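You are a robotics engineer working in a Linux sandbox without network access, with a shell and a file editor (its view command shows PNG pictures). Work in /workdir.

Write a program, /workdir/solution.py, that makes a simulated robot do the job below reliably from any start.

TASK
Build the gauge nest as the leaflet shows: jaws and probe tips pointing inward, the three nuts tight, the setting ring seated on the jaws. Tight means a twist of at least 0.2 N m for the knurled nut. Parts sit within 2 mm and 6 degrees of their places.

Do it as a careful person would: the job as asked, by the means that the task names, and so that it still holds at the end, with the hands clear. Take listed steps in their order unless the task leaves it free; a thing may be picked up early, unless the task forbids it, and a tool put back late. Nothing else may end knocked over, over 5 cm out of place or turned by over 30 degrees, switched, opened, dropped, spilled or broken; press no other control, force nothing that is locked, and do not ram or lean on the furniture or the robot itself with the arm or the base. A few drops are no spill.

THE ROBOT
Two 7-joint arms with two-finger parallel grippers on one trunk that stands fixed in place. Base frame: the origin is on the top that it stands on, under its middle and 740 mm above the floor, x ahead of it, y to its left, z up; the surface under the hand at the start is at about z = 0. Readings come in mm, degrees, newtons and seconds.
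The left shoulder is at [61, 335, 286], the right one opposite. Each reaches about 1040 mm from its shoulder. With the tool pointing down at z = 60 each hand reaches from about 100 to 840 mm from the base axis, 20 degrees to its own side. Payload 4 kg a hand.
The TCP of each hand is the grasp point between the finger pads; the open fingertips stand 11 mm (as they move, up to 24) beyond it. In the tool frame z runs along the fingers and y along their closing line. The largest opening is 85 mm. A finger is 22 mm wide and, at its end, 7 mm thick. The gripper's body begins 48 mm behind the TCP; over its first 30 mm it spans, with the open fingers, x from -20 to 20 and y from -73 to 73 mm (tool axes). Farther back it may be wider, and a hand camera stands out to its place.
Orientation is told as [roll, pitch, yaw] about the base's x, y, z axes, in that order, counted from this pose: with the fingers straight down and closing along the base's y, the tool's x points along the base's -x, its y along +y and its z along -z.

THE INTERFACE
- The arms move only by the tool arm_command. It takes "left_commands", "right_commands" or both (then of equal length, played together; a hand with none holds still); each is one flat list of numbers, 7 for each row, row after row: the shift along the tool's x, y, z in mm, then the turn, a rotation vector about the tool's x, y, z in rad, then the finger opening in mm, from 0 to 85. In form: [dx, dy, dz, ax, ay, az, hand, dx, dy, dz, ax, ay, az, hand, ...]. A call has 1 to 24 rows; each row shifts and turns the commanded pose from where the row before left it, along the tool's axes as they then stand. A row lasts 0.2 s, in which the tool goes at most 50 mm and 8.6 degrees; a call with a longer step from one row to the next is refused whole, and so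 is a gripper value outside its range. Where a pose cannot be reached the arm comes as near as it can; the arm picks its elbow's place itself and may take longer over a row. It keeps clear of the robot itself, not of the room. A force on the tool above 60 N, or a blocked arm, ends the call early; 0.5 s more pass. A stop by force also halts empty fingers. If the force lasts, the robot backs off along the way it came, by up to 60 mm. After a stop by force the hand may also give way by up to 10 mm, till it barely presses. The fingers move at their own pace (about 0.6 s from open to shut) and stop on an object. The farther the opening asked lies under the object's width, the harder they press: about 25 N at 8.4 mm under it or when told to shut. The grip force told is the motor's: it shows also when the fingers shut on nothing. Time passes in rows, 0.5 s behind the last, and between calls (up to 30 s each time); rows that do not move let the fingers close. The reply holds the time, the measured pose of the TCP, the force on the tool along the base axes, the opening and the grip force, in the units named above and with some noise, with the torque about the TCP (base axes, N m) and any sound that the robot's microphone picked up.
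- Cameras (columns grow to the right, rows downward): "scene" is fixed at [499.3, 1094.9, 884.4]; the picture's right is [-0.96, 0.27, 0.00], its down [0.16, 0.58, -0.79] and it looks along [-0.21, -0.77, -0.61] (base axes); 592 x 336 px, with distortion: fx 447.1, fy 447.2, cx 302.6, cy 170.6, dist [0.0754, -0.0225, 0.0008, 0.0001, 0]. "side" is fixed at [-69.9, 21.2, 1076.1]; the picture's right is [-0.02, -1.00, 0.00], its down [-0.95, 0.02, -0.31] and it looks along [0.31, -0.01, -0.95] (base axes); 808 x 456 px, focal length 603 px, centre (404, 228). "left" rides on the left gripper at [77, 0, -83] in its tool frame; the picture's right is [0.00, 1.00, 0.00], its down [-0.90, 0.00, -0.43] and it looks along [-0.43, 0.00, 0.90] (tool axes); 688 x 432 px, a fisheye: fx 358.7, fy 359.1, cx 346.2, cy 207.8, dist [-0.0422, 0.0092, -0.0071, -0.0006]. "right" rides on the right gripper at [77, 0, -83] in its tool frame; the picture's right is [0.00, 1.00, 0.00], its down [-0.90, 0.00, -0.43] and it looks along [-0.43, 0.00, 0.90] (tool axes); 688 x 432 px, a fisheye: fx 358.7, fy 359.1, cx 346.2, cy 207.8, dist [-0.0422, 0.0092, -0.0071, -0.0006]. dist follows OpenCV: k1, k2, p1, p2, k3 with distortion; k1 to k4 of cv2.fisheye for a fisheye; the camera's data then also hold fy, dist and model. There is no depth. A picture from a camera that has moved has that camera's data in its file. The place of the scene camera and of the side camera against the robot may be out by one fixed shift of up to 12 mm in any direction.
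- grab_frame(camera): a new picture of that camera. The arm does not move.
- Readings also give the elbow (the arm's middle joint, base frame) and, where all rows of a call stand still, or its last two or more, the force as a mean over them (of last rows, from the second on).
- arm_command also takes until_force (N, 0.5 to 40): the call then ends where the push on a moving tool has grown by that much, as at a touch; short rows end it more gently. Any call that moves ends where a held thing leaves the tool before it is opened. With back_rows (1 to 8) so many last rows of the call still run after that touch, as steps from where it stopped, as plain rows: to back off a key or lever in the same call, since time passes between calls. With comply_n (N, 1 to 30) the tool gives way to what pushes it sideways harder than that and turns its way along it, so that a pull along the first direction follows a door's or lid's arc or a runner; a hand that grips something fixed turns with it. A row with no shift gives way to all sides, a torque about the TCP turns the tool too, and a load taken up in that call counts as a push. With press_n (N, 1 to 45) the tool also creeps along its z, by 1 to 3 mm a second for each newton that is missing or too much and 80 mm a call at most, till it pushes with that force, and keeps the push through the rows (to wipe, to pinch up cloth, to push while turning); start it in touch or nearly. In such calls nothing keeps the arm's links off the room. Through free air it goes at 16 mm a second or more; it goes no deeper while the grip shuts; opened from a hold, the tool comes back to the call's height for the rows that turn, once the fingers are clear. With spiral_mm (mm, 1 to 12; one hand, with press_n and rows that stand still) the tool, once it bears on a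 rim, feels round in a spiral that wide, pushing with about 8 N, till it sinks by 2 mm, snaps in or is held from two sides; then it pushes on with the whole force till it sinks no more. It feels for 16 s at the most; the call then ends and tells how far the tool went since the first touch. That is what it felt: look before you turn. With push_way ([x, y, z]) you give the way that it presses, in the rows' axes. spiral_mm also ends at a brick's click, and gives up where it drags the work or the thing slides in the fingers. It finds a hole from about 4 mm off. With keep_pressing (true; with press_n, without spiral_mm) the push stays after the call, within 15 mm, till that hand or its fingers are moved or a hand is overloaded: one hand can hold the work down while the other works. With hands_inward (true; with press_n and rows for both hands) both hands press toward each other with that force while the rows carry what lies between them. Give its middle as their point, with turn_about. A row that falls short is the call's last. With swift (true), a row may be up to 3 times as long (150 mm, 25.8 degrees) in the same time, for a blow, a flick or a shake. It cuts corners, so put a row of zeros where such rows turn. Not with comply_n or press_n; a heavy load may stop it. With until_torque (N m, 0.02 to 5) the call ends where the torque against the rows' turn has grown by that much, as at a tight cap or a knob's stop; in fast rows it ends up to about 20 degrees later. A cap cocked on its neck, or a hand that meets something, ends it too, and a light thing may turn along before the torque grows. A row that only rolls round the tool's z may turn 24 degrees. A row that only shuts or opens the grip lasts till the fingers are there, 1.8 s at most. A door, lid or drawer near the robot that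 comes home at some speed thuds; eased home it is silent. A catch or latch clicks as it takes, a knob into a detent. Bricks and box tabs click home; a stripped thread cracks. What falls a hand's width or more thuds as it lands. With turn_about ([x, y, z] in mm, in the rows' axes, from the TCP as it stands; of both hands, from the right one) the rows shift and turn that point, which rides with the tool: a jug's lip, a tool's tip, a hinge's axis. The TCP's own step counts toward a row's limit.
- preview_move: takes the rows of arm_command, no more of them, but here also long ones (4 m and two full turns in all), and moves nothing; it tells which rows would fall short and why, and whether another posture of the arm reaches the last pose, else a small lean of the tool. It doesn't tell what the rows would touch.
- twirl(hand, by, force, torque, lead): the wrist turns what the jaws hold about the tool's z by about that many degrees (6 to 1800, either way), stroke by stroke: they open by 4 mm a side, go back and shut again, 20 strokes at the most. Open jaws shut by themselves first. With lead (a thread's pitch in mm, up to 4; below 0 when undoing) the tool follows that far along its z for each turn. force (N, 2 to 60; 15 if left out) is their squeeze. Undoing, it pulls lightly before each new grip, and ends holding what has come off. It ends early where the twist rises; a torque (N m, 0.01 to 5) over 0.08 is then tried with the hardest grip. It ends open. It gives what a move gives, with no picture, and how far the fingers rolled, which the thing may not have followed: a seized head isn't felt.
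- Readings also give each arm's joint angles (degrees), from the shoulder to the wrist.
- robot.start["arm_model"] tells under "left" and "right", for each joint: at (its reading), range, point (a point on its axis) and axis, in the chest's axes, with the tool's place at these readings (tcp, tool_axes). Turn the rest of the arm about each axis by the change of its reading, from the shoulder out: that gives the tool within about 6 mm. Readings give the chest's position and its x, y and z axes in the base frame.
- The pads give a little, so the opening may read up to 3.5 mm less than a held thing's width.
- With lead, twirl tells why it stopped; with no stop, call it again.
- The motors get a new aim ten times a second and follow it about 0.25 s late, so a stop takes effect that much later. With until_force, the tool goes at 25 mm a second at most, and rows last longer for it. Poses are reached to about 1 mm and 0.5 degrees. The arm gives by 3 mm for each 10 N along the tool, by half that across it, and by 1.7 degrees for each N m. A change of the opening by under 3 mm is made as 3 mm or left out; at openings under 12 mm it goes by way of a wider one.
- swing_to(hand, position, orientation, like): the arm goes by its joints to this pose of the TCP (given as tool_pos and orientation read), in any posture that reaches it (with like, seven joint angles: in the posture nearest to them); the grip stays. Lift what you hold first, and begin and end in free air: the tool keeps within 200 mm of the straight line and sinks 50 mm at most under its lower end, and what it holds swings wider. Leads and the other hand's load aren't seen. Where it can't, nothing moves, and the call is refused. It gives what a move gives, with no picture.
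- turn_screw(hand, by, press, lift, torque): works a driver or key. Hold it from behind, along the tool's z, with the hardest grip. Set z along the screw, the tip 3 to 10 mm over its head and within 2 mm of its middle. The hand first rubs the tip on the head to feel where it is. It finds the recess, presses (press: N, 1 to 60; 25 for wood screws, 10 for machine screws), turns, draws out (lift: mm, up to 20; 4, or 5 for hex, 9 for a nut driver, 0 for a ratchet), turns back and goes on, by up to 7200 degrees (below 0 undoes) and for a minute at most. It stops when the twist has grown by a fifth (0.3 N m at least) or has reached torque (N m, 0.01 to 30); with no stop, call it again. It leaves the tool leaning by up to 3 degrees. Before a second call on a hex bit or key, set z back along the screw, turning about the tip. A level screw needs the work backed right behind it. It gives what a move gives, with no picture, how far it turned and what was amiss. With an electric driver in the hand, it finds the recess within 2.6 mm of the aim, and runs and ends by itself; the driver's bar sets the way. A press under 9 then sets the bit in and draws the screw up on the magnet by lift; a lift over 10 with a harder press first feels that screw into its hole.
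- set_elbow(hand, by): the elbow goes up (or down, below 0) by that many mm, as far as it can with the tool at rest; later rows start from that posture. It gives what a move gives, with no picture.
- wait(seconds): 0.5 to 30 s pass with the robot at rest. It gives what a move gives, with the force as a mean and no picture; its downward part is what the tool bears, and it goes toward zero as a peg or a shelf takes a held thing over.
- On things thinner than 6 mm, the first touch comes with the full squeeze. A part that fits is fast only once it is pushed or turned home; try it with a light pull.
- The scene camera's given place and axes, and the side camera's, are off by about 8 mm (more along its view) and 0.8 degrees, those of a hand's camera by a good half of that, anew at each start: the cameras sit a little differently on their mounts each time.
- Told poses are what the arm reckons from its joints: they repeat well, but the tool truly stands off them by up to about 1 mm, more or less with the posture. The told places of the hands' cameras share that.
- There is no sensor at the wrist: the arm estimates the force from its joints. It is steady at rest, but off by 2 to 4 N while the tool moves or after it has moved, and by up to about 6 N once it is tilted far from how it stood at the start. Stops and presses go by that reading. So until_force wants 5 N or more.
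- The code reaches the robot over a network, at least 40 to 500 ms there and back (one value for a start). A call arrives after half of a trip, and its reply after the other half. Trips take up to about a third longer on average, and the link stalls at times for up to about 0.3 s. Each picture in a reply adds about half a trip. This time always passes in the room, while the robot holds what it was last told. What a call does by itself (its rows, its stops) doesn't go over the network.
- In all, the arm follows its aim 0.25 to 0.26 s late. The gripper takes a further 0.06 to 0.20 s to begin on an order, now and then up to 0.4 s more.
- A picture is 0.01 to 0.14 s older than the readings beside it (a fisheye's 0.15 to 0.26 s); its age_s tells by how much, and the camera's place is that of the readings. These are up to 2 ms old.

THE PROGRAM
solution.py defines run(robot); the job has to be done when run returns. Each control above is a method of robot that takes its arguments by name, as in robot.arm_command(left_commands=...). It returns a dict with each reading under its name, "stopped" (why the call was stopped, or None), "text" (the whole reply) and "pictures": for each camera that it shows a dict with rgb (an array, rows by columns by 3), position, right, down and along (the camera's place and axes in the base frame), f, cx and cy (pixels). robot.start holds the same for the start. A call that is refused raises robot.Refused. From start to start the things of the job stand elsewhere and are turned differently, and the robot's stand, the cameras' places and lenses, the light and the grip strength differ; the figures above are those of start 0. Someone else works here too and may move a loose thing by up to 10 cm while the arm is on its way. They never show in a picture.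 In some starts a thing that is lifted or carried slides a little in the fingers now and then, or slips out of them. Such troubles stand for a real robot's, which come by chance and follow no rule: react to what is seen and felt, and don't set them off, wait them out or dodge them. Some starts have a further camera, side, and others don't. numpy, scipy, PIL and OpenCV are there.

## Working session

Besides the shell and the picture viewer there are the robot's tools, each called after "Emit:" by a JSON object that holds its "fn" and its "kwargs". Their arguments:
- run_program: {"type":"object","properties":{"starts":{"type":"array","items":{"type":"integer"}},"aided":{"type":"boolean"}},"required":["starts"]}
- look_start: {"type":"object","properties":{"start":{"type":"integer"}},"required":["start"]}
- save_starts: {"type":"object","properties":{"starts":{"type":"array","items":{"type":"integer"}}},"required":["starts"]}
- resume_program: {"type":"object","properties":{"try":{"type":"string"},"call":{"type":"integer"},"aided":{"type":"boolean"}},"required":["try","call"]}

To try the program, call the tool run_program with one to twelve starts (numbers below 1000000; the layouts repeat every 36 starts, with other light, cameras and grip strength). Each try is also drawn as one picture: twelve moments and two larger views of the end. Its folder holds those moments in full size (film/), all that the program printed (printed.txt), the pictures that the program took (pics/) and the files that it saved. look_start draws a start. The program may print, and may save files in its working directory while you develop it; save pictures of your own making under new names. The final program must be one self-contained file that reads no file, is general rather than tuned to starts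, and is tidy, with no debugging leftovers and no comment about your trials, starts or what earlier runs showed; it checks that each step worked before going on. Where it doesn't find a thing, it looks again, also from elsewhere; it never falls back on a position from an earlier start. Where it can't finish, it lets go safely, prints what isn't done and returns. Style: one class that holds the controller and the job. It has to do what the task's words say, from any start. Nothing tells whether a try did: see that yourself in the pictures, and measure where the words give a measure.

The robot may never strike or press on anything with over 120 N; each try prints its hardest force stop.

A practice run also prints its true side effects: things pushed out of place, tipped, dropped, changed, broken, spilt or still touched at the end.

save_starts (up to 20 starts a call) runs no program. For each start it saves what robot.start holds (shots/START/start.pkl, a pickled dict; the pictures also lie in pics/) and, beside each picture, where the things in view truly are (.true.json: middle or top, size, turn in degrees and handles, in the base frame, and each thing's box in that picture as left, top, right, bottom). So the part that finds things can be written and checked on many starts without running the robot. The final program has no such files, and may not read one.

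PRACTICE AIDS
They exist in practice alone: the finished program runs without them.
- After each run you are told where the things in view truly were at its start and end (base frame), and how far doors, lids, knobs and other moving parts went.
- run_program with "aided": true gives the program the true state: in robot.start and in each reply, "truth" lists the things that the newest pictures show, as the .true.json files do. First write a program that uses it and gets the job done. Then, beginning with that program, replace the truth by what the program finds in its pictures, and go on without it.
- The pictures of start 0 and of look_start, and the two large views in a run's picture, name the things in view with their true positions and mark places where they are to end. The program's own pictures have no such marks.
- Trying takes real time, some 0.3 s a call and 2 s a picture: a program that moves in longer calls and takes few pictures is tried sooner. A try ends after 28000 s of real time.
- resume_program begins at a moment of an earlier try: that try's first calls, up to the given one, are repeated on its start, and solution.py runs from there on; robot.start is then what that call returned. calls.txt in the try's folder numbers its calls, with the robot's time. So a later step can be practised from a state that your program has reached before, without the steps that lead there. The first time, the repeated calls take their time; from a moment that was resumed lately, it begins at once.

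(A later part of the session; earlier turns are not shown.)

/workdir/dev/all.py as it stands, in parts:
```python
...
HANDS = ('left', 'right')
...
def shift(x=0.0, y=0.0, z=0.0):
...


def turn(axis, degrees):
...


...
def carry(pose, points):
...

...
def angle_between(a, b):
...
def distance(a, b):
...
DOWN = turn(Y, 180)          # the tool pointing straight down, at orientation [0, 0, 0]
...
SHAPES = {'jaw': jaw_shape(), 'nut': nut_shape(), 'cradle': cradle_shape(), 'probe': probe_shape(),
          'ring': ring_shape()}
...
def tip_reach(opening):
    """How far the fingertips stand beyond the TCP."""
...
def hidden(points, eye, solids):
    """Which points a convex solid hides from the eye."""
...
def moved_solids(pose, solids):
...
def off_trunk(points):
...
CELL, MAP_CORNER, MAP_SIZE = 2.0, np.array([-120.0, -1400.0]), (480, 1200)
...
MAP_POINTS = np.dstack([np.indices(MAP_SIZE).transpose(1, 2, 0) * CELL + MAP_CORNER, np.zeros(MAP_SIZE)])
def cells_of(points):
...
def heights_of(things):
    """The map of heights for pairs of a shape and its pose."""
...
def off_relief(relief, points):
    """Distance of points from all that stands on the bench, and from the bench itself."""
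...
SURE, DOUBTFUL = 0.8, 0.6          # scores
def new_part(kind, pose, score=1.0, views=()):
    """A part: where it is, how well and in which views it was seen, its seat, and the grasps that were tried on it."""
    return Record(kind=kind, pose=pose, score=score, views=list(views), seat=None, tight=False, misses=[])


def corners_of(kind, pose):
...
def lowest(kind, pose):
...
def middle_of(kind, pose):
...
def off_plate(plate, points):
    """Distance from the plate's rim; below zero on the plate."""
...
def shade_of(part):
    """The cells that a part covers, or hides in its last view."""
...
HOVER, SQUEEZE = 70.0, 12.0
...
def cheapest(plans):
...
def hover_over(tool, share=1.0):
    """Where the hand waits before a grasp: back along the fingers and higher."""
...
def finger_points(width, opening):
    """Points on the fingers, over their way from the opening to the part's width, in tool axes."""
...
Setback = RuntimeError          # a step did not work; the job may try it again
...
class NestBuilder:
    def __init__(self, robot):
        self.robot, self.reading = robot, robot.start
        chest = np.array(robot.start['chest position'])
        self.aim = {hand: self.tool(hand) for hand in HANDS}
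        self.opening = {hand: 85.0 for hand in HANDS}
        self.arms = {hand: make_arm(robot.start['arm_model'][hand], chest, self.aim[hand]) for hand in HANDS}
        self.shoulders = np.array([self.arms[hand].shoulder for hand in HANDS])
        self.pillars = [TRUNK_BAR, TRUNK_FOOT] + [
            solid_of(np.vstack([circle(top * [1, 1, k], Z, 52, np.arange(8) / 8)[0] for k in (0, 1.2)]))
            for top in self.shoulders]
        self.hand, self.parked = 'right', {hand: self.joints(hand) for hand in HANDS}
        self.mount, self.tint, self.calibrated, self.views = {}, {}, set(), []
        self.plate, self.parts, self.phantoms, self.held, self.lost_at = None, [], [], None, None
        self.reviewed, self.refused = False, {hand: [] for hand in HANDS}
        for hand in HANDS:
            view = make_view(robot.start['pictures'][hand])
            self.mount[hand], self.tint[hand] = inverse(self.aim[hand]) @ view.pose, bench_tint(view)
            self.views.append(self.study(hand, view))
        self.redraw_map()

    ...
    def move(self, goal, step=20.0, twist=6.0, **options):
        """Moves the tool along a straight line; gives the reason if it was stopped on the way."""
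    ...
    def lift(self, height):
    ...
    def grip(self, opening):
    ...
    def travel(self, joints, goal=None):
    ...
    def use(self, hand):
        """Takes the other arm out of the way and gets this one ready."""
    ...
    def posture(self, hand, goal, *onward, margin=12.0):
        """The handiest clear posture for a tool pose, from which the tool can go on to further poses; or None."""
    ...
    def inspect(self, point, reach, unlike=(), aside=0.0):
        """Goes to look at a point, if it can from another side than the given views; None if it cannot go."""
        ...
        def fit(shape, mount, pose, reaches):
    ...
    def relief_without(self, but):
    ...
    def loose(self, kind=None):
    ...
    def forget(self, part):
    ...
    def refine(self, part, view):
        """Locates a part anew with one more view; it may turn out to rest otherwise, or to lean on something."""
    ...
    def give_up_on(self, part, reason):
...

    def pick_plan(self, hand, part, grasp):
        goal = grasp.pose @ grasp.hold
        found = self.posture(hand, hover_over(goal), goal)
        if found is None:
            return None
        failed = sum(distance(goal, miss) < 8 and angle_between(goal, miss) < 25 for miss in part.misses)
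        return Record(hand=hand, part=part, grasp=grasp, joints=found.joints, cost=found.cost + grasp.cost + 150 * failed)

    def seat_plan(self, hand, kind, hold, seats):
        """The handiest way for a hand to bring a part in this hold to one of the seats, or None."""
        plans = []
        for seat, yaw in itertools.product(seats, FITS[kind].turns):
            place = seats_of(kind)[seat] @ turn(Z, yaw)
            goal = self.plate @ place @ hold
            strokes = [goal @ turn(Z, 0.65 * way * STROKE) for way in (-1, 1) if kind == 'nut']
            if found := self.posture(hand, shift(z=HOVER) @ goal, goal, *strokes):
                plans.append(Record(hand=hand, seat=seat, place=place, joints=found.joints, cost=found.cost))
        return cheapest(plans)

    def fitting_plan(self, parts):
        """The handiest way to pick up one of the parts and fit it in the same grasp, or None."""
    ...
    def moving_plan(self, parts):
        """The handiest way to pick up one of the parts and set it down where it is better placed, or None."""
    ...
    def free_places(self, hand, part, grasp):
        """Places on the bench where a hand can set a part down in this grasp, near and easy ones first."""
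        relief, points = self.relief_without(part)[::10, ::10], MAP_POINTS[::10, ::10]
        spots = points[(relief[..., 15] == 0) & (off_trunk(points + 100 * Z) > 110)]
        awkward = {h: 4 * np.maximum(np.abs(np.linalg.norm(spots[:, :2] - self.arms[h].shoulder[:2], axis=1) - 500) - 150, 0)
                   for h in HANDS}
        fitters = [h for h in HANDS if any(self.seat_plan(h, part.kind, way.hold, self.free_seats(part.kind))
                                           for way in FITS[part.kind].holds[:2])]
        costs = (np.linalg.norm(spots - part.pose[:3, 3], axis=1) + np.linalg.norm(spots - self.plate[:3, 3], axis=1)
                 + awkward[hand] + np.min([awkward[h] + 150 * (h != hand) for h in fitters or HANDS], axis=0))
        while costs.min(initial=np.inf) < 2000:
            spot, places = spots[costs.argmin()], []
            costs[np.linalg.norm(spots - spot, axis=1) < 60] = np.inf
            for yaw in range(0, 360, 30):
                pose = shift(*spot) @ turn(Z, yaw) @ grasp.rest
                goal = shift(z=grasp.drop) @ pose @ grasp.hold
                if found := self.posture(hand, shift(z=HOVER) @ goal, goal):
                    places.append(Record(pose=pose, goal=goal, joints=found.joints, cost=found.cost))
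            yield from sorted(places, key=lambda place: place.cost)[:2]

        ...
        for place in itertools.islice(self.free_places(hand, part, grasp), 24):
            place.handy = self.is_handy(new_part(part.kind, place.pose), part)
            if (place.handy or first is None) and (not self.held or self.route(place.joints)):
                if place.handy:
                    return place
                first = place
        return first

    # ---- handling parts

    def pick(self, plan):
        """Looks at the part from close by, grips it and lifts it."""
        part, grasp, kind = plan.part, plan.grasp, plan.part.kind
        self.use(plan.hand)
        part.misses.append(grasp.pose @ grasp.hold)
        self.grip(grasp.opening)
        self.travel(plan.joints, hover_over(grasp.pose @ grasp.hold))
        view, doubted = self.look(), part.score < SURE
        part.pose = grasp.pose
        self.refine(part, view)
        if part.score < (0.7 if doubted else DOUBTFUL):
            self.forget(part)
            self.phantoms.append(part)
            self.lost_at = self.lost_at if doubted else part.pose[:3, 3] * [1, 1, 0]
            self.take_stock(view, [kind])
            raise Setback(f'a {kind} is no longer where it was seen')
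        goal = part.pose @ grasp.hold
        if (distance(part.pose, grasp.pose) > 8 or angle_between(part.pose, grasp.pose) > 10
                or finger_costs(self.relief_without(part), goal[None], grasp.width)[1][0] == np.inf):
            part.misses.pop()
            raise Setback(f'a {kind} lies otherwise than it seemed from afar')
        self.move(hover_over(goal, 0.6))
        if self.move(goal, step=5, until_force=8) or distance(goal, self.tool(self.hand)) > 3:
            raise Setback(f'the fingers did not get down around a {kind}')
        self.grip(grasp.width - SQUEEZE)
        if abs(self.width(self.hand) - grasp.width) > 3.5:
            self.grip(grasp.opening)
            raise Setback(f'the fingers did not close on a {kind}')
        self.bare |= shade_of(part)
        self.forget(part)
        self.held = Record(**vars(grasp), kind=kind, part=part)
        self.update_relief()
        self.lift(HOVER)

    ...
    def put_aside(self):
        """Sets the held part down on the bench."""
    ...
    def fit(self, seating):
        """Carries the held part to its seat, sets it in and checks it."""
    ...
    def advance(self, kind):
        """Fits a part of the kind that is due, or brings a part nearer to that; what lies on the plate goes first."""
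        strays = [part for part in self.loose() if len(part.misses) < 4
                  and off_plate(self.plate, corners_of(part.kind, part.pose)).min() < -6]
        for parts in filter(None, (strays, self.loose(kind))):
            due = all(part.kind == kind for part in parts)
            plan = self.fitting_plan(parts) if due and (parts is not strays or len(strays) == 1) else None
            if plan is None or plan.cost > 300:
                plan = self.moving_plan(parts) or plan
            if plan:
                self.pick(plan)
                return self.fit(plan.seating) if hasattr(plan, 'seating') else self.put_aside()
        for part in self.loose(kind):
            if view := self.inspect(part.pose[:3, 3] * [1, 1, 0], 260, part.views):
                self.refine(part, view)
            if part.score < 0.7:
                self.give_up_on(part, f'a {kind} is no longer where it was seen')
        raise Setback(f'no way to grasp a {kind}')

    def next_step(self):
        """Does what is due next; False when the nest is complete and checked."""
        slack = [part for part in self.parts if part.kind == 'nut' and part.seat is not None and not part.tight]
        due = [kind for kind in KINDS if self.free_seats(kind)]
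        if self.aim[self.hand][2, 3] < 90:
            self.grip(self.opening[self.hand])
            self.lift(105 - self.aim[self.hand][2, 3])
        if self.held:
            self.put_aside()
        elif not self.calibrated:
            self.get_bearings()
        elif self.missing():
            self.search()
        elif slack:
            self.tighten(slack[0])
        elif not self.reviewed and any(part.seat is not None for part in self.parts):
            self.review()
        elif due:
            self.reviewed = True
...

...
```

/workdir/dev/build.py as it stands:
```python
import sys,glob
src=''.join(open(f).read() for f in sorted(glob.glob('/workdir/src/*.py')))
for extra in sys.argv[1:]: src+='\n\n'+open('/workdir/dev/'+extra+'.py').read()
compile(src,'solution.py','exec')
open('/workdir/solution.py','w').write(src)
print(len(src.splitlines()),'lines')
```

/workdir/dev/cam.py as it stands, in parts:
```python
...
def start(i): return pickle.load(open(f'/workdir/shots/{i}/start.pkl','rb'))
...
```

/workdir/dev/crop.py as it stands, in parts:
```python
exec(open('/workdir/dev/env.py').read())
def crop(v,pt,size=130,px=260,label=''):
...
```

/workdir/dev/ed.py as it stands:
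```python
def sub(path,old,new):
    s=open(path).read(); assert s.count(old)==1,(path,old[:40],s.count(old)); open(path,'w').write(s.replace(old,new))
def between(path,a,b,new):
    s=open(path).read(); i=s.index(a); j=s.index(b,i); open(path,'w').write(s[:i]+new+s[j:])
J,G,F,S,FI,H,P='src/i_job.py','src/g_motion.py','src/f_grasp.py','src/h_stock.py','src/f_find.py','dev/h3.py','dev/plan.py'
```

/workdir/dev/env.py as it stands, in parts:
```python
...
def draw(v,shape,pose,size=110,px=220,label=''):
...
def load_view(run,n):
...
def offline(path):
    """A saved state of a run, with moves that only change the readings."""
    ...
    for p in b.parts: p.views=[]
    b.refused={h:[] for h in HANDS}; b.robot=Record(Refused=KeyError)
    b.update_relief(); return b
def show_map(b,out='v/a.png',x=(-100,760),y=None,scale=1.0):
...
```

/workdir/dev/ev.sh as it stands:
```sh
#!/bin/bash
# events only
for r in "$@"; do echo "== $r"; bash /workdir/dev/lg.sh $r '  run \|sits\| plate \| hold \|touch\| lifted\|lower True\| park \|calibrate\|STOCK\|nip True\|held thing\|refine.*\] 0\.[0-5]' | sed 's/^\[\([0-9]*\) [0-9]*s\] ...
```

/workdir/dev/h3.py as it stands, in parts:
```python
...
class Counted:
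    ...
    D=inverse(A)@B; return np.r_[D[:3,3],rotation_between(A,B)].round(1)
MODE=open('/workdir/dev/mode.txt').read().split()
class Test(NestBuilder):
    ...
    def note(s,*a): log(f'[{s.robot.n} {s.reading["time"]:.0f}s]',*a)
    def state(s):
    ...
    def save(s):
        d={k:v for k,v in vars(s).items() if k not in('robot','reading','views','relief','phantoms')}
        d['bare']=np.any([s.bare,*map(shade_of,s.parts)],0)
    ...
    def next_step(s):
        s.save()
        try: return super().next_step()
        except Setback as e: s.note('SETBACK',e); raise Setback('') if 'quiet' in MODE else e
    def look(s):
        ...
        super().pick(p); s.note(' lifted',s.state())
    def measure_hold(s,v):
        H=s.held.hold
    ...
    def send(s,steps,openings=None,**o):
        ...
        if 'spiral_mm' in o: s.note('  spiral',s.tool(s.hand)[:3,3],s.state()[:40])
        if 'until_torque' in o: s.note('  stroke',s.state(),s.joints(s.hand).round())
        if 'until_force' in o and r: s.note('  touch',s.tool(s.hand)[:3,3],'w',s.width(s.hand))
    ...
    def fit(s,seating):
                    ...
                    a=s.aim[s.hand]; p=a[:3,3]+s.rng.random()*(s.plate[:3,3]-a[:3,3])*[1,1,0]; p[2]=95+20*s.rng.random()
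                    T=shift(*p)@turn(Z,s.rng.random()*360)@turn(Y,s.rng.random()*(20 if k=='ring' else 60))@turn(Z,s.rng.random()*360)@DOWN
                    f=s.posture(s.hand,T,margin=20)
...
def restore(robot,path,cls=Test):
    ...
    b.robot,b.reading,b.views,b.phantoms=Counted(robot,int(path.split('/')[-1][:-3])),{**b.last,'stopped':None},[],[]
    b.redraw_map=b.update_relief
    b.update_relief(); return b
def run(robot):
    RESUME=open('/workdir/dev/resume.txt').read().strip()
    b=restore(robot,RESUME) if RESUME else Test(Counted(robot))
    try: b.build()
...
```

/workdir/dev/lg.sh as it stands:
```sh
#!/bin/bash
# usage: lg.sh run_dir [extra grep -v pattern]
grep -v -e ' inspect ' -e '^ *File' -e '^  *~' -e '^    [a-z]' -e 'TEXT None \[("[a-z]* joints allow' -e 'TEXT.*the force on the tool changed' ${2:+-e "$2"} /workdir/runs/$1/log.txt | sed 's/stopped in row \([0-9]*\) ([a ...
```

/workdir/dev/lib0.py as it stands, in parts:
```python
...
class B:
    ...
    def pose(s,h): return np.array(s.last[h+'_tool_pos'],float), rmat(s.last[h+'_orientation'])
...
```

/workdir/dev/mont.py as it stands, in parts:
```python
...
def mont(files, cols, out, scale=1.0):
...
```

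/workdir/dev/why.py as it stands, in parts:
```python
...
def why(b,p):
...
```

View /workdir/v/a.png

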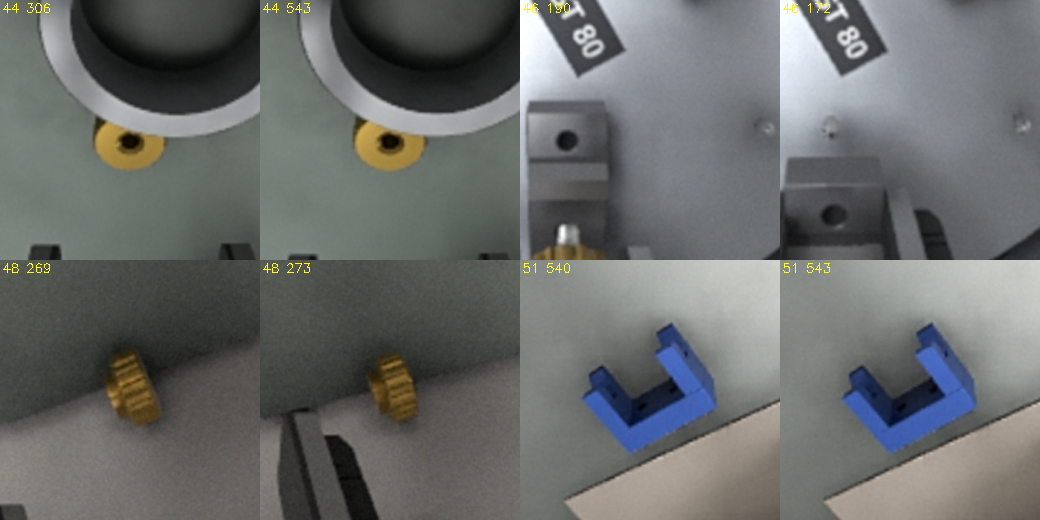

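```bash
cd /workdir && W=110 bash dev/ev.sh 023_start48 | awk '$1>262' | cut -c1-90 | head -14; cat > dev/q.py <<'E'
exec(open('/workdir/dev/why.py').read())
ims=[]
for run,kind in (('023_start46','nut'),('023_start48','nut'),('023_start51','cradle')):
    for n in sorted((int(f[:-3]) for f in os.listdir(f'/workdir/runs/{run}/st')),reverse=True):
        b=offline(f'{run}/st/{n}.pz')
        if b.loose(kind): break
    p=b.loose(kind)[0]; print(n,why(b,p))
    x,y=p.pose[:2,3]; ims.append(show_map(b,None,(x-150,x+150),(y-150,y+150),2.0))
v=load_view('023_start46',320); b=offline('023_start46/st/320.pz'); ims.append(draw(v,SHAPES['nut'],b.loose('nut')[0].pose,150,300))
mont(ims,4,'v/a.png')
E
OMP_NUM_THREADS=1 python3 dev/q.py
```

```text
== 023_start48
264 P right nut [318 -396 14.] tilt 27 w 26 cost 405 MOVE
269 rf nut [-6.6 0.1 14 90 -155.9 0] 1.18
269 ! a nut lies otherwise than it seemed from afar
269 P right nut [321 -390 0.] tilt 8 w 26 cost 30 MOVE
273 rf nut [-0.5 -0.6 0 0 0 -0] 1.18
280 rel [340 40 0.] None
282 P right nut [340 40 0.] tilt 0 w 26 cost 45 seat 2
286 rf nut [-0.4 0.3 0 0 0 -0] 1.0
297 rel [307 156 32.] 2
313 rf nut [7.7 12.5 -5.2 -128.4 6.1 121.2] 0.72 [1 -0.01 0.06 19.18]
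313 ! no way to grasp a nut
316 rf nut [0.8 -0.6 0.1 0.6 -2.4 -0.2] 0.75 [1 0 0.02 20.01]
316 ! no way to grasp a nut
370 nut [347. 165.  25.] [-1.  0.  0.] fit 0 mv 4/46 | l: ik 4 gap 25 pick 4 | r: ik 4 gap 25 pick 4
421 nut [ 378. -437.   16.] [ 1.   -0.    0.03] fit 0 mv 0/51 | l: ik 0 gap -99 pick 0 | r: ik 0 gap -99 pick 0
582 cradle [604. -33.  12.] [0. 1. 0.] fit 0 mv 32/32 | l: ik 17 gap -9 pick 0 | r: ik 29 gap -9 pick 0
```

View /workdir/v/a.png

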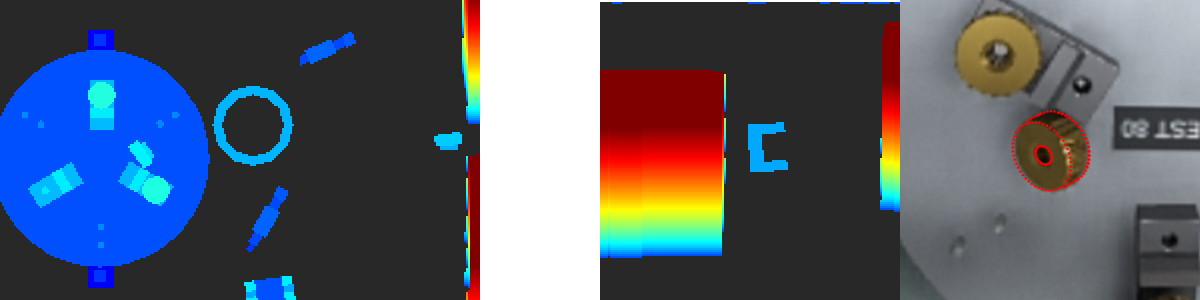

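```bash
cd /workdir && python3 - <<'E'
exec(open('dev/ed.py').read())
between(J,"    def pick_plan(","    def seat_plan(",'''    def misses_on(self, part):
        """The tool poses of the tries that failed on a part where it lies now."""
        middle = middle_of(part.kind, part.pose)
        return [tool for place, tool in self.misses if np.linalg.norm(place - middle) < 15]

    def note_miss(self, part, tool):
        self.misses.append((middle_of(part.kind, part.pose), tool))

    def repeats(self, part, tool):
        return sum(distance(tool, miss) < 12 and angle_between(tool, miss) < 35 for miss in self.misses_on(part))

    def pick_plan(self, hand, part, grasp):
        goal = grasp.pose @ grasp.hold
        found = self.posture(hand, hover_over(goal), goal)
        if found is None:
            return None
        neighbours = [solid for other in self.parts if other is not part and 12 < distance(other.pose, part.pose) < 80
                      for solid in moved_solids(other.pose, SHAPES[other.kind].solids)]
        unseen = hidden(corners_of(part.kind, part.pose), (hover_over(goal) @ self.mount[hand])[:3, 3], neighbours).mean()
        return Record(hand=hand, part=part, grasp=grasp, joints=found.joints,
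                      cost=found.cost + grasp.cost + 200 * unseen + 150 * self.repeats(part, goal))

''')
sub(J,"""        relief, points = self.relief_without(part)[::10, ::10], MAP_POINTS[::10, ::10]
        spots = points[(relief[..., 15] == 0) & (off_trunk(points + 100 * Z) > 110)]
""","""        relief, points = self.relief_without(part)[::10, ::10], MAP_POINTS[::10, ::10]
        free = (relief[..., 15] == 0) & (off_trunk(points + 100 * Z) > 110)
        spots, walled = points[free], np.clip(relief[free][:, -1] - 40.0, 0, 150)
""")
sub(J,"                 + awkward[hand] + np.min(","                 + 4 * walled + awkward[hand] + np.min(")
sub(J,"    # ---- handling parts\n",'''    def drag_plan(self, part):
        """A way to press on top of a part that cannot be grasped and draw it into the open, or None."""
        relief, plans = self.relief_without(part), []
        for way, touch in itertools.product(drag_ways(part.kind, part.pose, relief), touches(part.kind, part.pose, relief)):
            end = shift(*way.line) @ touch.tool
            for hand in HANDS:
                if found := self.posture(hand, shift(z=HOVER) @ touch.tool, touch.tool, end, margin=5):
                    plans.append(Record(hand=hand, part=part, start=touch.tool, end=end, joints=found.joints,
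                                        cost=found.cost + way.cost + touch.cost + 150 * self.repeats(part, touch.tool)))
        return cheapest(plans)

    # ---- handling parts

    def drag(self, plan):
        """Draws a part along under the shut fingers; it is looked for anew afterwards."""
        self.use(plan.hand)
        self.note_miss(plan.part, plan.start)
        self.grip(0)
        self.travel(plan.joints, shift(z=HOVER) @ plan.start)
        self.move(shift(z=15) @ plan.start)
        self.move(shift(z=-8) @ plan.start, step=4, until_force=6)
        here, line = self.aim[self.hand], (plan.end - plan.start)[:3, 3]
        self.move(shift(*line) @ here, step=5, press_n=8, push_way=(-here[2, :3]).tolist())
        self.aim[self.hand] = self.tool(self.hand)
        self.lift(HOVER)
        self.grip(40)
        self.bare |= shade_of(plan.part)
        self.forget(plan.part)
        self.lost_at, self.reviewed = (plan.part.pose[:3, 3] + line / 2) * [1, 1, 0], False
''')
sub(J,"        part.misses.append(grasp.pose @ grasp.hold)\n","        self.note_miss(part, grasp.pose @ grasp.hold)\n")
sub(J,"            part.misses.pop()\n","")
sub(J,"        self.bare |= shade_of(part)\n        self.forget(part)\n        self.held =","        self.misses.pop()\n        self.bare |= shade_of(part)\n        self.forget(part)\n        self.held =")
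between(J,"        strays = [part for part in self.loose() if len(part.misses)","    def next_step",'''        strays = [part for part in self.loose() if len(self.misses_on(part)) < 8
                  and off_plate(self.plate, corners_of(part.kind, part.pose)).min() < -6]
        parts = strays or self.loose(kind)
        plan = self.fitting_plan(parts) if len(strays) < 2 and parts[0].kind == kind else None
        if plan is None or plan.cost > 300:
            plan = self.moving_plan(parts) or plan
        if plan is None or len(self.misses_on(plan.part)) >= 4:
            stuck = [part for part in parts if len(self.misses_on(part)) >= 2]
            if drag := cheapest(filter(None, map(self.drag_plan, stuck))):
                return self.drag(drag)
        if plan:
            self.pick(plan)
            return self.fit(plan.seating) if hasattr(plan, 'seating') else self.put_aside()
        for part in parts:
            if view := self.inspect(part.pose[:3, 3] * [1, 1, 0], 260, part.views):
                self.refine(part, view)
            self.note_miss(part, part.pose)
            if part.score < DOUBTFUL:
                self.give_up_on(part, f'a {part.kind} is no longer where it was seen')
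        raise Setback(f'no way to grasp a {parts[0].kind}')

''')
sub(G,"self.reviewed, self.refused = False, {hand: [] for hand in HANDS}","self.reviewed, self.refused, self.misses = False, {hand: [] for hand in HANDS}, []")
sub(FI,", its seat, and the grasps that were tried on it.",", its seat, and whether it is tight there.")
sub(FI,"tight=False, misses=[])","tight=False)")
open(F,'a').write('''

def drag_ways(kind, pose, relief):
    """The two free lines that lead a part farthest into the open."""
    corners, level, ways = corners_of(kind, pose), lowest(kind, pose), []
    for angle in range(0, 360, 30):
        line = carry(turn(Z, angle), 70 * X)
        end = middle_of(kind, pose) * [1, 1, 0] + line
        blocked = np.mean([relief[cells_of(corners + share * line)][:, 0] > level + 2 for share in np.linspace(0.2, 1, 9)])
        room = off_relief(relief, end + np.array([100 * Z, (level + 30) * Z])) @ [1, 2]
        ways.append(Record(line=line, cost=3000 * blocked - 2 * room + 0.5 * abs(end[0] - 330)))
    return sorted(ways, key=lambda way: way.cost)[:2]


def touches(kind, pose, relief):
    """Tool poses at which the shut fingers bear on the broadest high place of a part, and their costs."""
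    heights, found = heights_of([(SHAPES[kind], pose)]), []
    top = np.unravel_index(cv2.GaussianBlur(heights.astype(np.float32), (0, 0), 3).argmax(), MAP_SIZE)
    for lean, bearing, roll in itertools.product((0, 20, 35, 50), range(0, 360, 30), range(0, 360, 90)):
        tool = turn(Z, bearing) @ turn(Y, lean) @ turn(Z, roll) @ DOWN
        tip = np.array([*-np.sign(tool[2, :2].round(2)) * (11, 7), tip_reach(0)])
        tool = shift(*MAP_POINTS[top] + heights[top] * Z - carry(tool, tip)) @ tool
        if (lean or not roll) and off_relief(relief, carry(tool, finger_points(0, 0))).min() > 0.9:
            found.append(Record(tool=tool, cost=lean))
    return found
''')
sub(H,"    def measure_hold(s,v):","""    def drag(s,p):
        s.note('DRAG',p.hand,p.part.kind,p.part.pose[:3,3].round(),(p.end-p.start)[:3,3].round(),p.start[:3,2].round(2),round(p.cost)); super().drag(p)
    def measure_hold(s,v):""")
sub(H,"        if 'until_torque' in o:","        if 'push_way' in o: s.note('  dragged',s.tool(s.hand)[:3,3],s.state()[:40])\n        if 'until_torque' in o:")
sub(H,"    b.redraw_map=b.update_relief\n","    b.redraw_map=b.update_relief; b.misses=getattr(b,'misses',[])\n")
sub(H,"""raise Setback('') if 'quiet' in MODE else e""","raise")
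sub(H,"MODE=open(","_print=print\ndef print(*a):\n    if a[0]!='Setback:' or 'quiet' not in MODE: _print(*a)\nMODE=open(")
sub('dev/env.py',"b.refused={h:[] for h in HANDS};","b.refused={h:[] for h in HANDS}; b.misses=getattr(b,'misses',[]);")
E
cat > dev/q.py <<'E'
exec(open('/workdir/dev/why.py').read())
for run,n,kind in (('023_start46',317,'nut'),('023_start48',316,'nut'),('023_start51',537,'cradle')):
    b=offline(f'{run}/st/{n}.pz'); p=b.loose(kind)[0]; print(n,why(b,p)); t=time.process_time()
    d=b.drag_plan(p); print(d and (d.hand,(d.end-d.start)[:3,3].round(),d.start[:3,2].round(2),round(d.cost)),round(time.process_time()-t,1))
E
OMP_NUM_THREADS=1 python3 dev/q.py
```

```text
317 nut [341. 176.  16.] [-0.04  0.57  0.82] fit 0 mv 0/136 | l: ik 0 gap -99 pick 0 | r: ik 0 gap -99 pick 0
('left', array([  0., -70.,   0.]), array([-0.,  0., -1.]), -173) 2.7
316 nut [ 378. -432.   20.] [ 1.   -0.    0.02] fit 0 mv 0/47 | l: ik 0 gap -99 pick 0 | r: ik 0 gap -99 pick 0
('right', array([ 0., 70.,  0.]), array([-0.  , -0.57, -0.82]), -238) 1.0
537 cradle [605. -33.  12.] [0. 1. 0.] fit 0 mv 32/32 | l: ik 17 gap -9 pick 0 | r: ik 29 gap -9 pick 0
('right', array([-61., -35.,   0.]), array([ 0.29,  0.5 , -0.82]), -83) 1.8
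```

```bash
cd /workdir && python3 - <<'E'
exec(open('dev/ed.py').read())
sub(H,"""    b=restore(robot,RESUME) if RESUME else Test(Counted(robot))""","""    if RESUME: RESUME=min((f'/workdir/runs/{p}.pz' for p in RESUME.split()),key=lambda p:np.abs(np.array([pickle.loads(zlib.decompress(open(p,'rb').read()))['last'][k] for k in ('left_tool_pos','right_tool_pos')])-[robot.start['left_tool_pos'],robot.start['right_tool_pos']]).sum())
    b=restore(robot,RESUME) if RESUME else Test(Counted(robot))""")
sub(H,"        s.save()\n","        s.save(); n=sum(p.seat is not None for p in s.parts); s.n0=min(getattr(s,'n0',99),n)\n        if 'once' in MODE and n>s.n0: return False\n")
sub(H,"not in('robot','reading',","not in('n0','robot','reading',")
E
echo fast once quiet > dev/mode.txt; echo 023_start46/st/317 023_start48/st/316 023_start51/st/537 023_start44/st/337 > dev/resume.txt; ls runs/023_start44/st/337.pz; python3 dev/build.py base h3; grep -n '^31[3-7] \|^53[4-7] ' runs/023_start46/calls.txt | head -5; head -3 runs/023_start46/calls.txt
```

```text
runs/023_start44/st/337.pz
2135 lines
313:313 794.7 s arm_command
314:314 794.9 s grab_frame
315:315 806.2 s swing_to
316:316 807.1 s arm_command
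317:317 807.3 s grab_frame
1 1.4 s arm_command
2 3.4 s arm_command
3 12.1 s swing_to
```

Emit:
{"fn": "resume_program", "kwargs": {"try": "023_start46", "call": 317}}

```text
start 46: the program crashed; ended at 805 s after 0 calls; force stops 0; side effects: none; picture: runs/024_start46/film.png
truly, at the start (base frame, mm): stepped jaw middle [474.0, 442.0, 12.0], turned -101.0 degrees; probe cradle middle [416.0, -358.0, 18.0], turned 1.0 degrees; gauge probe middle [147.0, -43.0, 7.0], turned 19.0 degrees; stepped jaw middle [266.0, 347.0, 12.0], turned -46.0 degrees; probe cradle middle [205.0, 43.0, 18.0], turned -81.0 degrees; gauge probe middle [276.0, 46.0, 7.0], turned -30.0 degrees; stepped jaw middle [472.0, 119.0, 12.0], turned 161.0 degrees; probe cradle middle [569.0, -178.0, 18.0], turned 165.0 degrees; gauge probe middle [415.0, -135.0, 7.0], turned 26.0 degrees; setting ring middle [371.0, 60.0, 13.0], turned 8.0 degrees; knurled nut middle [65.0, -104.0, 7.0], turned 61.0 degrees; knurled nut middle [465.0, 27.0, 7.0], turned 125.0 degrees; knurled nut middle [254.0, -70.0, 7.0], turned 72.0 degrees; leaflet middle [587.0, 700.0, 133.0], turned -90.0 degrees; leaflet middle [622.0, 86.0, 133.0], turned -91.0 degrees; rubber boot middle [393.0, 528.0, 35.0], turned 180.0 degrees
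truly, at the end (base frame, mm): stepped jaw middle [312.0, 257.0, 24.0], turned 120.0 degrees; probe cradle middle [416.0, -358.0, 18.0], turned 1.0 degrees; gauge probe middle [147.0, -43.0, 7.0], turned 19.0 degrees; stepped jaw middle [312.0, 166.0, 24.0], turned -120.0 degrees; probe cradle middle [205.0, 43.0, 18.0], turned -81.0 degrees; gauge probe middle [276.0, 46.0, 7.0], turned -30.0 degrees; stepped jaw middle [390.0, 212.0, 24.0], turned 0.0 degrees; probe cradle middle [569.0, -178.0, 18.0], turned 165.0 degrees; gauge probe middle [415.0, -135.0, 7.0], turned 26.0 degrees; setting ring middle [371.0, 60.0, 13.0], turned 8.0 degrees; knurled nut middle [402.0, 212.0, 39.0], turned 109.0 degrees; knurled nut middle [306.0, 156.0, 39.0], turned 114.0 degrees; knurled nut middle [351.0, 121.0, 19.0], turned 76.0 degrees; leaflet middle [622.0, 86.0, 133.0], turned -91.0 degrees; probe rest middle [293.0, -182.0, 11.0], turned -90.0 degrees; steel ball middle [297.0, 517.0, 16.0], turned 180.0 degrees
Traceback (most recent call last):
  File "solution.py", line 2133, in run
    try: b.build()
         ~~~~~~~^^
  File "solution.py", line 1979, in build
    if not self.next_step():
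           ~~~~~~~~~~~~~~^^
  File "solution.py", line 2055, in next_step
    s.save(); n=sum(p.seat is not None for p in s.parts); s.n0=min(getattr(s,'n0',99),n)
    ~~~~~~^^
  File "solution.py", line 2053, in save
    os.makedirs('st',exist_ok=True); open(f'st/{s.robot.n}.pz','wb').write(zlib.compress(pickle.dumps(d),1))
                                                                                         ~~~~~~~~~~~~^^^
_pickle.PicklingError: Can't pickle <class '<run_path>.Test'>: import of module '<run_path>' failed

During handling of the above exception, another exception occurred:

Traceback (most recent call last):
  File "solution.py", line 2134, in run
    except Exception: log(traceback.format_exc()); print(traceback.format_exc()[-600:])
                      ~~~^^^^^^^^^^^^^^^^^^^^^^^^
  File "solution.py", line 2025, in log
    with open('log.txt','a') as f: print(*a,file=f)
                                   ~~~~~^^^^^^^^^^^
TypeError: print() got an unexpected keyword argument 'file'
```

Emit:
{"fn": "resume_program", "kwargs": {"try": "023_start48", "call": 316}}

```text
start 48: the program crashed; ended at 637 s after 0 calls; force stops 0; side effects: none; picture: runs/025_start48/film.png
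truly, at the start (base frame, mm): stepped jaw middle [479.0, 192.0, 12.0], turned 37.0 degrees; probe cradle middle [411.0, -128.0, 18.0], turned 17.0 degrees; gauge probe middle [478.0, -308.0, 7.0], turned -65.0 degrees; stepped jaw middle [463.0, 73.0, 12.0], turned -72.0 degrees; probe cradle middle [236.0, 28.0, 18.0], turned -90.0 degrees; gauge probe middle [127.0, -178.0, 7.0], turned 38.0 degrees; stepped jaw middle [398.0, 70.0, 12.0], turned -151.0 degrees; probe cradle middle [582.0, -182.0, 18.0], turned 80.0 degrees; gauge probe middle [471.0, -11.0, 7.0], turned 67.0 degrees; setting ring middle [137.0, 14.0, 13.0], turned -149.0 degrees; knurled nut middle [321.0, -389.0, 7.0], turned 143.0 degrees; knurled nut middle [282.0, -250.0, 7.0], turned 10.0 degrees; knurled nut middle [425.0, -211.0, 7.0], turned 29.0 degrees; probe rest middle [293.0, -182.0, 11.0], turned -90.0 degrees; leaflet middle [623.0, 113.0, 133.0], turned -91.0 degrees; rubber boot middle [393.0, 528.0, 35.0], turned -180.0 degrees
truly, at the end (base frame, mm): stepped jaw middle [312.0, 258.0, 24.0], turned 120.0 degrees; probe cradle middle [411.0, -128.0, 18.0], turned 17.0 degrees; gauge probe middle [478.0, -308.0, 7.0], turned -65.0 degrees; stepped jaw middle [311.0, 167.0, 24.0], turned -121.0 degrees; probe cradle middle [236.0, 28.0, 18.0], turned -90.0 degrees; gauge probe middle [127.0, -178.0, 7.0], turned 38.0 degrees; stepped jaw middle [391.0, 212.0, 24.0], turned 0.0 degrees; probe cradle middle [582.0, -182.0, 18.0], turned 80.0 degrees; gauge probe middle [471.0, -11.0, 7.0], turned 67.0 degrees; setting ring middle [137.0, 14.0, 13.0], turned -149.0 degrees; knurled nut middle [306.0, 157.0, 39.0], turned 132.0 degrees; knurled nut middle [402.0, 212.0,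 39.0], turned 0.0 degrees; knurled nut middle [385.0, -436.0, 13.0], turned 97.0 degrees; probe rest middle [293.0, -182.0, 11.0], turned -90.0 degrees; steel ball middle [229.0, 553.0, 16.0], turned 180.0 degrees; steel ball middle [263.0, 553.0, 16.0], turned 180.0 degrees
Traceback (most recent call last):
  File "solution.py", line 2133, in run
    try: b.build()
         ~~~~~~~^^
  File "solution.py", line 1979, in build
    if not self.next_step():
           ~~~~~~~~~~~~~~^^
  File "solution.py", line 2055, in next_step
    s.save(); n=sum(p.seat is not None for p in s.parts); s.n0=min(getattr(s,'n0',99),n)
    ~~~~~~^^
  File "solution.py", line 2053, in save
    os.makedirs('st',exist_ok=True); open(f'st/{s.robot.n}.pz','wb').write(zlib.compress(pickle.dumps(d),1))
                                                                                         ~~~~~~~~~~~~^^^
_pickle.PicklingError: Can't pickle <class '<run_path>.Test'>: import of module '<run_path>' failed

During handling of the above exception, another exception occurred:

Traceback (most recent call last):
  File "solution.py", line 2134, in run
    except Exception: log(traceback.format_exc()); print(traceback.format_exc()[-600:])
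                      ~~~^^^^^^^^^^^^^^^^^^^^^^^^
  File "solution.py", line 2025, in log
    with open('log.txt','a') as f: print(*a,file=f)
                                   ~~~~~^^^^^^^^^^^
TypeError: print() got an unexpected keyword argument 'file'
```

Emit:
{"fn": "resume_program", "kwargs": {"try": "023_start51", "call": 537}}

```text
start 51: the program crashed; ended at 1544 s after 0 calls; force stops 0; side effects: none; picture: runs/026_start51/film.png
truly, at the start (base frame, mm): stepped jaw middle [486.0, -199.0, 12.0], turned 108.0 degrees; probe cradle middle [338.0, -418.0, 18.0], turned 154.0 degrees; gauge probe middle [269.0, -489.0, 7.0], turned 126.0 degrees; stepped jaw middle [166.0, -259.0, 12.0], turned -27.0 degrees; probe cradle middle [236.0, -831.0, 18.0], turned -27.0 degrees; gauge probe middle [451.0, -444.0, 7.0], turned -102.0 degrees; stepped jaw middle [447.0, -81.0, 12.0], turned 151.0 degrees; probe cradle middle [383.0, -550.0, 18.0], turned 66.0 degrees; gauge probe middle [87.0, -506.0, 7.0], turned -93.0 degrees; setting ring middle [384.0, -822.0, 13.0], turned -37.0 degrees; knurled nut middle [26.0, -628.0, 7.0], turned -99.0 degrees; knurled nut middle [410.0, -663.0, 7.0], turned -39.0 degrees; knurled nut middle [435.0, -574.0, 7.0], turned -73.0 degrees; rubber boot middle [393.0, 28.0, 35.0], turned -180.0 degrees; leaflet middle [587.0, 200.0, 133.0], turned -90.0 degrees; leaflet middle [631.0, -372.0, 133.0], turned -91.0 degrees
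truly, at the end (base frame, mm): stepped jaw middle [304.0, -245.0, 36.0], turned 86.0 degrees; probe cradle middle [375.0, -470.0, 12.0], turned -31.0 degrees; gauge probe middle [269.0, -489.0, 7.0], turned 126.0 degrees; stepped jaw middle [348.0, -318.0, 24.0], turned -43.0 degrees; probe cradle middle [377.0, -356.0, 40.0], turned -61.0 degrees; gauge probe middle [451.0, -444.0, 7.0], turned -102.0 degrees; stepped jaw middle [341.0, -227.0, 22.0], turned -174.0 degrees; probe cradle middle [359.0, -275.0, 29.0], turned 160.0 degrees; gauge probe middle [87.0, -506.0, 7.0], turned -93.0 degrees; setting ring middle [384.0, -822.0, 13.0], turned -37.0 degrees; knurled nut middle [306.0, -343.0, 39.0], turned -83.0 degrees; knurled nut middle [259.0, -237.0, 19.0], turned -116.0 degrees; knurled nut middle [402.0, -288.0, 39.0], turned -41.0 degrees; rubber boot middle [393.0, 28.0, 35.0], turned -180.0 degrees; leaflet middle [591.0, 202.0, 133.0], turned -89.0 degrees; roller middle [128.0, 745.0, 16.0], turned -90.0 degrees
Traceback (most recent call last):
  File "solution.py", line 2133, in run
    try: b.build()
         ~~~~~~~^^
  File "solution.py", line 1979, in build
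    if not self.next_step():
           ~~~~~~~~~~~~~~^^
  File "solution.py", line 2055, in next_step
    s.save(); n=sum(p.seat is not None for p in s.parts); s.n0=min(getattr(s,'n0',99),n)
    ~~~~~~^^
  File "solution.py", line 2053, in save
    os.makedirs('st',exist_ok=True); open(f'st/{s.robot.n}.pz','wb').write(zlib.compress(pickle.dumps(d),1))
                                                                                         ~~~~~~~~~~~~^^^
_pickle.PicklingError: Can't pickle <class '<run_path>.Test'>: import of module '<run_path>' failed

During handling of the above exception, another exception occurred:

Traceback (most recent call last):
  File "solution.py", line 2134, in run
    except Exception: log(traceback.format_exc()); print(traceback.format_exc()[-600:])
                      ~~~^^^^^^^^^^^^^^^^^^^^^^^^
  File "solution.py", line 2025, in log
    with open('log.txt','a') as f: print(*a,file=f)
                                   ~~~~~^^^^^^^^^^^
TypeError: print() got an unexpected keyword argument 'file'
```

Emit:
{"fn": "resume_program", "kwargs": {"try": "023_start44", "call": 337}}

```text
start 44: the program crashed; ended at 786 s after 0 calls; force stops 0; side effects: gn nut2 on the floor; picture: runs/027_start44/film.png
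truly, at the start (base frame, mm): stepped jaw middle [341.0, 6.0, 12.0], turned -26.0 degrees; probe cradle middle [423.0, -662.0, 18.0], turned -124.0 degrees; gauge probe middle [283.0, -346.0, 7.0], turned 12.0 degrees; stepped jaw middle [512.0, -64.0, 12.0], turned -128.0 degrees; probe cradle middle [342.0, -498.0, 18.0], turned 41.0 degrees; gauge probe middle [153.0, -720.0, 7.0], turned -62.0 degrees; stepped jaw middle [159.0, -75.0, 12.0], turned -44.0 degrees; probe cradle middle [412.0, -333.0, 18.0], turned -108.0 degrees; gauge probe middle [358.0, -689.0, 7.0], turned -98.0 degrees; setting ring middle [194.0, -494.0, 13.0], turned -7.0 degrees; knurled nut middle [460.0, -392.0, 7.0], turned -23.0 degrees; knurled nut middle [375.0, -398.0, 7.0], turned -142.0 degrees; knurled nut middle [215.0, -298.0, 7.0], turned 81.0 degrees; rubber boot middle [393.0, 128.0, 35.0], turned 180.0 degrees; leaflet middle [629.0, -329.0, 133.0], turned -90.0 degrees; probe rest middle [293.0, -582.0, 11.0], turned -90.0 degrees
truly, at the end (base frame, mm): stepped jaw middle [390.0, -188.0, 24.0], turned 0.0 degrees; probe cradle middle [423.0, -662.0, 18.0], turned -124.0 degrees; gauge probe middle [283.0, -346.0, 7.0], turned 12.0 degrees; stepped jaw middle [312.0, -143.0, 24.0], turned 120.0 degrees; probe cradle middle [342.0, -498.0, 18.0], turned 41.0 degrees; gauge probe middle [153.0, -720.0, 7.0], turned -62.0 degrees; stepped jaw middle [311.0, -234.0, 24.0], turned -121.0 degrees; probe cradle middle [412.0, -333.0, 18.0], turned -108.0 degrees; gauge probe middle [358.0, -689.0, 7.0], turned -98.0 degrees; setting ring middle [194.0, -494.0, 13.0], turned -7.0 degrees; knurled nut middle [198.0, -284.0, 7.0], turned 20.0 degrees; knurled nut middle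 [306.0, -133.0, 39.0], turned -110.0 degrees; knurled nut middle [-1690.0, 238.0, -727.0], turned -18.0 degrees; probe rest middle [293.0, -582.0, 11.0], turned -90.0 degrees; cage ring middle [403.0, 337.0, 6.0], turned 180.0 degrees; inner race middle [400.0, 425.0, 17.0], turned -70.0 degrees
Traceback (most recent call last):
  File "solution.py", line 2133, in run
    try: b.build()
         ~~~~~~~^^
  File "solution.py", line 1979, in build
    if not self.next_step():
           ~~~~~~~~~~~~~~^^
  File "solution.py", line 2055, in next_step
    s.save(); n=sum(p.seat is not None for p in s.parts); s.n0=min(getattr(s,'n0',99),n)
    ~~~~~~^^
  File "solution.py", line 2053, in save
    os.makedirs('st',exist_ok=True); open(f'st/{s.robot.n}.pz','wb').write(zlib.compress(pickle.dumps(d),1))
                                                                                         ~~~~~~~~~~~~^^^
_pickle.PicklingError: Can't pickle <class '<run_path>.Test'>: import of module '<run_path>' failed

During handling of the above exception, another exception occurred:

Traceback (most recent call last):
  File "solution.py", line 2134, in run
    except Exception: log(traceback.format_exc()); print(traceback.format_exc()[-600:])
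                      ~~~^^^^^^^^^^^^^^^^^^^^^^^^
  File "solution.py", line 2025, in log
    with open('log.txt','a') as f: print(*a,file=f)
                                   ~~~~~^^^^^^^^^^^
TypeError: print() got an unexpected keyword argument 'file'
```

```bash
cd /workdir && python3 - <<'E'
exec(open('dev/ed.py').read())
sub(H,"def print(*a):\n    if a[0]!='Setback:' or 'quiet' not in MODE: _print(*a)","def print(*a,**k):\n    if k or a[0]!='Setback:' or 'quiet' not in MODE: _print(*a,**k)")
sub(H,"not in('n0','robot',","not in('n0','redraw_map','robot',")
sub(H,"(20 if k=='ring' else 60)","(20 if k=='ring' else 30 if k=='nut' else 60)")
sub(H,"    def drag(s,p):","""    def advance(s,kind):
        if 'drag' in MODE:
            s.dn=getattr(s,'dn',0)+1; ks=['nut','cradle','probe','jaw','ring']*2
            if s.dn>1: s.note('NOW',[(p.pose[:3,3].round(),p.pose[2,:3].round(1)) for p in s.loose(s.dk) if np.linalg.norm(p.pose[:2,3]-s.dp)<130])
            if s.dn>len(ks): raise KeyError
            global touches,_touches
            _touches=globals().get('_touches',touches); lean=(0,35,50,20)[(s.dn+int(s.robot.start['right_tool_pos'][0]))%4]
            touches=lambda *a:[t for t in _touches(*a) if t.cost==lean]
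            plan=cheapest(filter(None,map(s.drag_plan,s.loose(ks[s.dn-1])[-2:])))
            s.dk=ks[s.dn-1]; s.dp=plan.part.pose[:2,3] if plan else np.zeros(2)
            return plan and s.drag(plan)
        super().advance(kind)
    def drag(s,p):""")
E
echo fast drag quiet > dev/mode.txt; : > dev/resume.txt; python3 dev/build.py base h3
```

```text
2147 lines
```

Emit:
{"fn": "run_program", "kwargs": {"starts": [52,53]}}

```text
start 52: the program ran to its end; ended at 439 s after 165 calls; force stops 0; side effects: none; picture: runs/028_start52/film.png
truly, at the start (base frame, mm): stepped jaw middle [338.0, -137.0, 12.0], turned 32.0 degrees; probe cradle middle [326.0, -595.0, 18.0], turned -59.0 degrees; gauge probe middle [460.0, -739.0, 7.0], turned 37.0 degrees; stepped jaw middle [178.0, -248.0, 12.0], turned -73.0 degrees; probe cradle middle [463.0, -544.0, 18.0], turned 128.0 degrees; gauge probe middle [309.0, -485.0, 7.0], turned -80.0 degrees; stepped jaw middle [214.0, -339.0, 12.0], turned 138.0 degrees; probe cradle middle [247.0, -481.0, 18.0], turned -175.0 degrees; gauge probe middle [372.0, -486.0, 7.0], turned -153.0 degrees; setting ring middle [403.0, -849.0, 13.0], turned -159.0 degrees; knurled nut middle [279.0, -746.0, 7.0], turned 17.0 degrees; knurled nut middle [394.0, -585.0, 7.0], turned 82.0 degrees; knurled nut middle [156.0, -682.0, 7.0], turned -88.0 degrees; rubber boot middle [393.0, 28.0, 35.0], turned 180.0 degrees; steel ball middle [297.0, 17.0, 16.0], turned 180.0 degrees; steel ball middle [297.0, 53.0, 16.0], turned 180.0 degrees
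truly, at the end (base frame, mm): stepped jaw middle [338.0, -137.0, 12.0], turned 32.0 degrees; probe cradle middle [326.0, -595.0, 18.0], turned -59.0 degrees; gauge probe middle [460.0, -739.0, 7.0], turned 37.0 degrees; stepped jaw middle [247.0, -131.0, 12.0], turned -73.0 degrees; probe cradle middle [463.0, -544.0, 18.0], turned 128.0 degrees; gauge probe middle [309.0, -485.0, 7.0], turned -80.0 degrees; stepped jaw middle [214.0, -339.0, 12.0], turned 138.0 degrees; probe cradle middle [261.0, -453.0, 18.0], turned -158.0 degrees; gauge probe middle [363.0, -469.0, 7.0], turned -153.0 degrees; setting ring middle [347.0, -792.0, 13.0], turned -178.0 degrees; knurled nut middle [279.0, -746.0, 7.0], turned 17.0 degrees; knurled nut middle [428.0, -715.0, 7.0], turned 82.0 degrees; knurled nut middle [156.0, -682.0, 7.0], turned -88.0 degrees; probe rest middle [293.0, -682.0, 11.0], turned -90.0 degrees; cage ring middle [403.0, 237.0, 6.0], turned 180.0 degrees; leaflet middle [587.0, 200.0, 133.0], turned -90.0 degrees
Not done: 3 x fit a jaw; 3 x fit a nut; 3 x fit a cradle; 3 x fit a probe; 1 x fit a ring; 3 x tighten a nut

start 53: the program ran to its end; ended at 513 s after 169 calls; force stops 0; side effects: none; picture: runs/028_start53/film.png
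truly, at the start (base frame, mm): stepped jaw middle [317.0, 425.0, 12.0], turned 7.0 degrees; probe cradle middle [467.0, -142.0, 18.0], turned -108.0 degrees; gauge probe middle [520.0, -192.0, 7.0], turned -4.0 degrees; stepped jaw middle [311.0, 369.0, 12.0], turned 19.0 degrees; probe cradle middle [219.0, -275.0, 18.0], turned 177.0 degrees; gauge probe middle [351.0, 49.0, 7.0], turned 69.0 degrees; stepped jaw middle [468.0, 347.0, 12.0], turned 77.0 degrees; probe cradle middle [381.0, -330.0, 18.0], turned -151.0 degrees; gauge probe middle [419.0, -31.0, 7.0], turned 85.0 degrees; setting ring middle [203.0, -50.0, 13.0], turned 86.0 degrees; knurled nut middle [325.0, -104.0, 7.0], turned -36.0 degrees; knurled nut middle [120.0, -201.0, 7.0], turned -100.0 degrees; knurled nut middle [455.0, -332.0, 7.0], turned 117.0 degrees; rubber boot middle [393.0, 528.0, 35.0], turned 180.0 degrees; leaflet middle [587.0, 700.0, 133.0], turned -90.0 degrees; steel ball middle [297.0, 517.0, 16.0], turned 180.0 degrees
truly, at the end (base frame, mm): stepped jaw middle [317.0, 357.0, 12.0], turned 7.0 degrees; probe cradle middle [467.0, -142.0, 18.0], turned -108.0 degrees; gauge probe middle [520.0, -192.0, 7.0], turned -4.0 degrees; stepped jaw middle [380.0, 371.0, 12.0], turned 18.0 degrees; probe cradle middle [331.0, -289.0, 23.0], turned -17.0 degrees; gauge probe middle [345.0, -21.0, 7.0], turned 69.0 degrees; stepped jaw middle [468.0, 347.0, 12.0], turned 77.0 degrees; probe cradle middle [381.0, -330.0, 18.0], turned -151.0 degrees; gauge probe middle [419.0, -31.0, 7.0], turned 85.0 degrees; setting ring middle [276.0, 34.0, 13.0], turned 69.0 degrees; knurled nut middle [362.0, -93.0, 7.0], turned -37.0 degrees; knurled nut middle [120.0, -201.0,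 7.0], turned -100.0 degrees; knurled nut middle [455.0, -332.0, 7.0], turned 117.0 degrees; probe rest middle [293.0, -182.0, 11.0], turned -90.0 degrees; outer race middle [263.0, 910.0, 13.0], turned -78.0 degrees; steel ball middle [229.0, 553.0, 16.0], turned 180.0 degrees
Not done: 3 x fit a jaw; 3 x fit a nut; 3 x fit a cradle; 3 x fit a probe; 1 x fit a ring; 3 x tighten a nut
```

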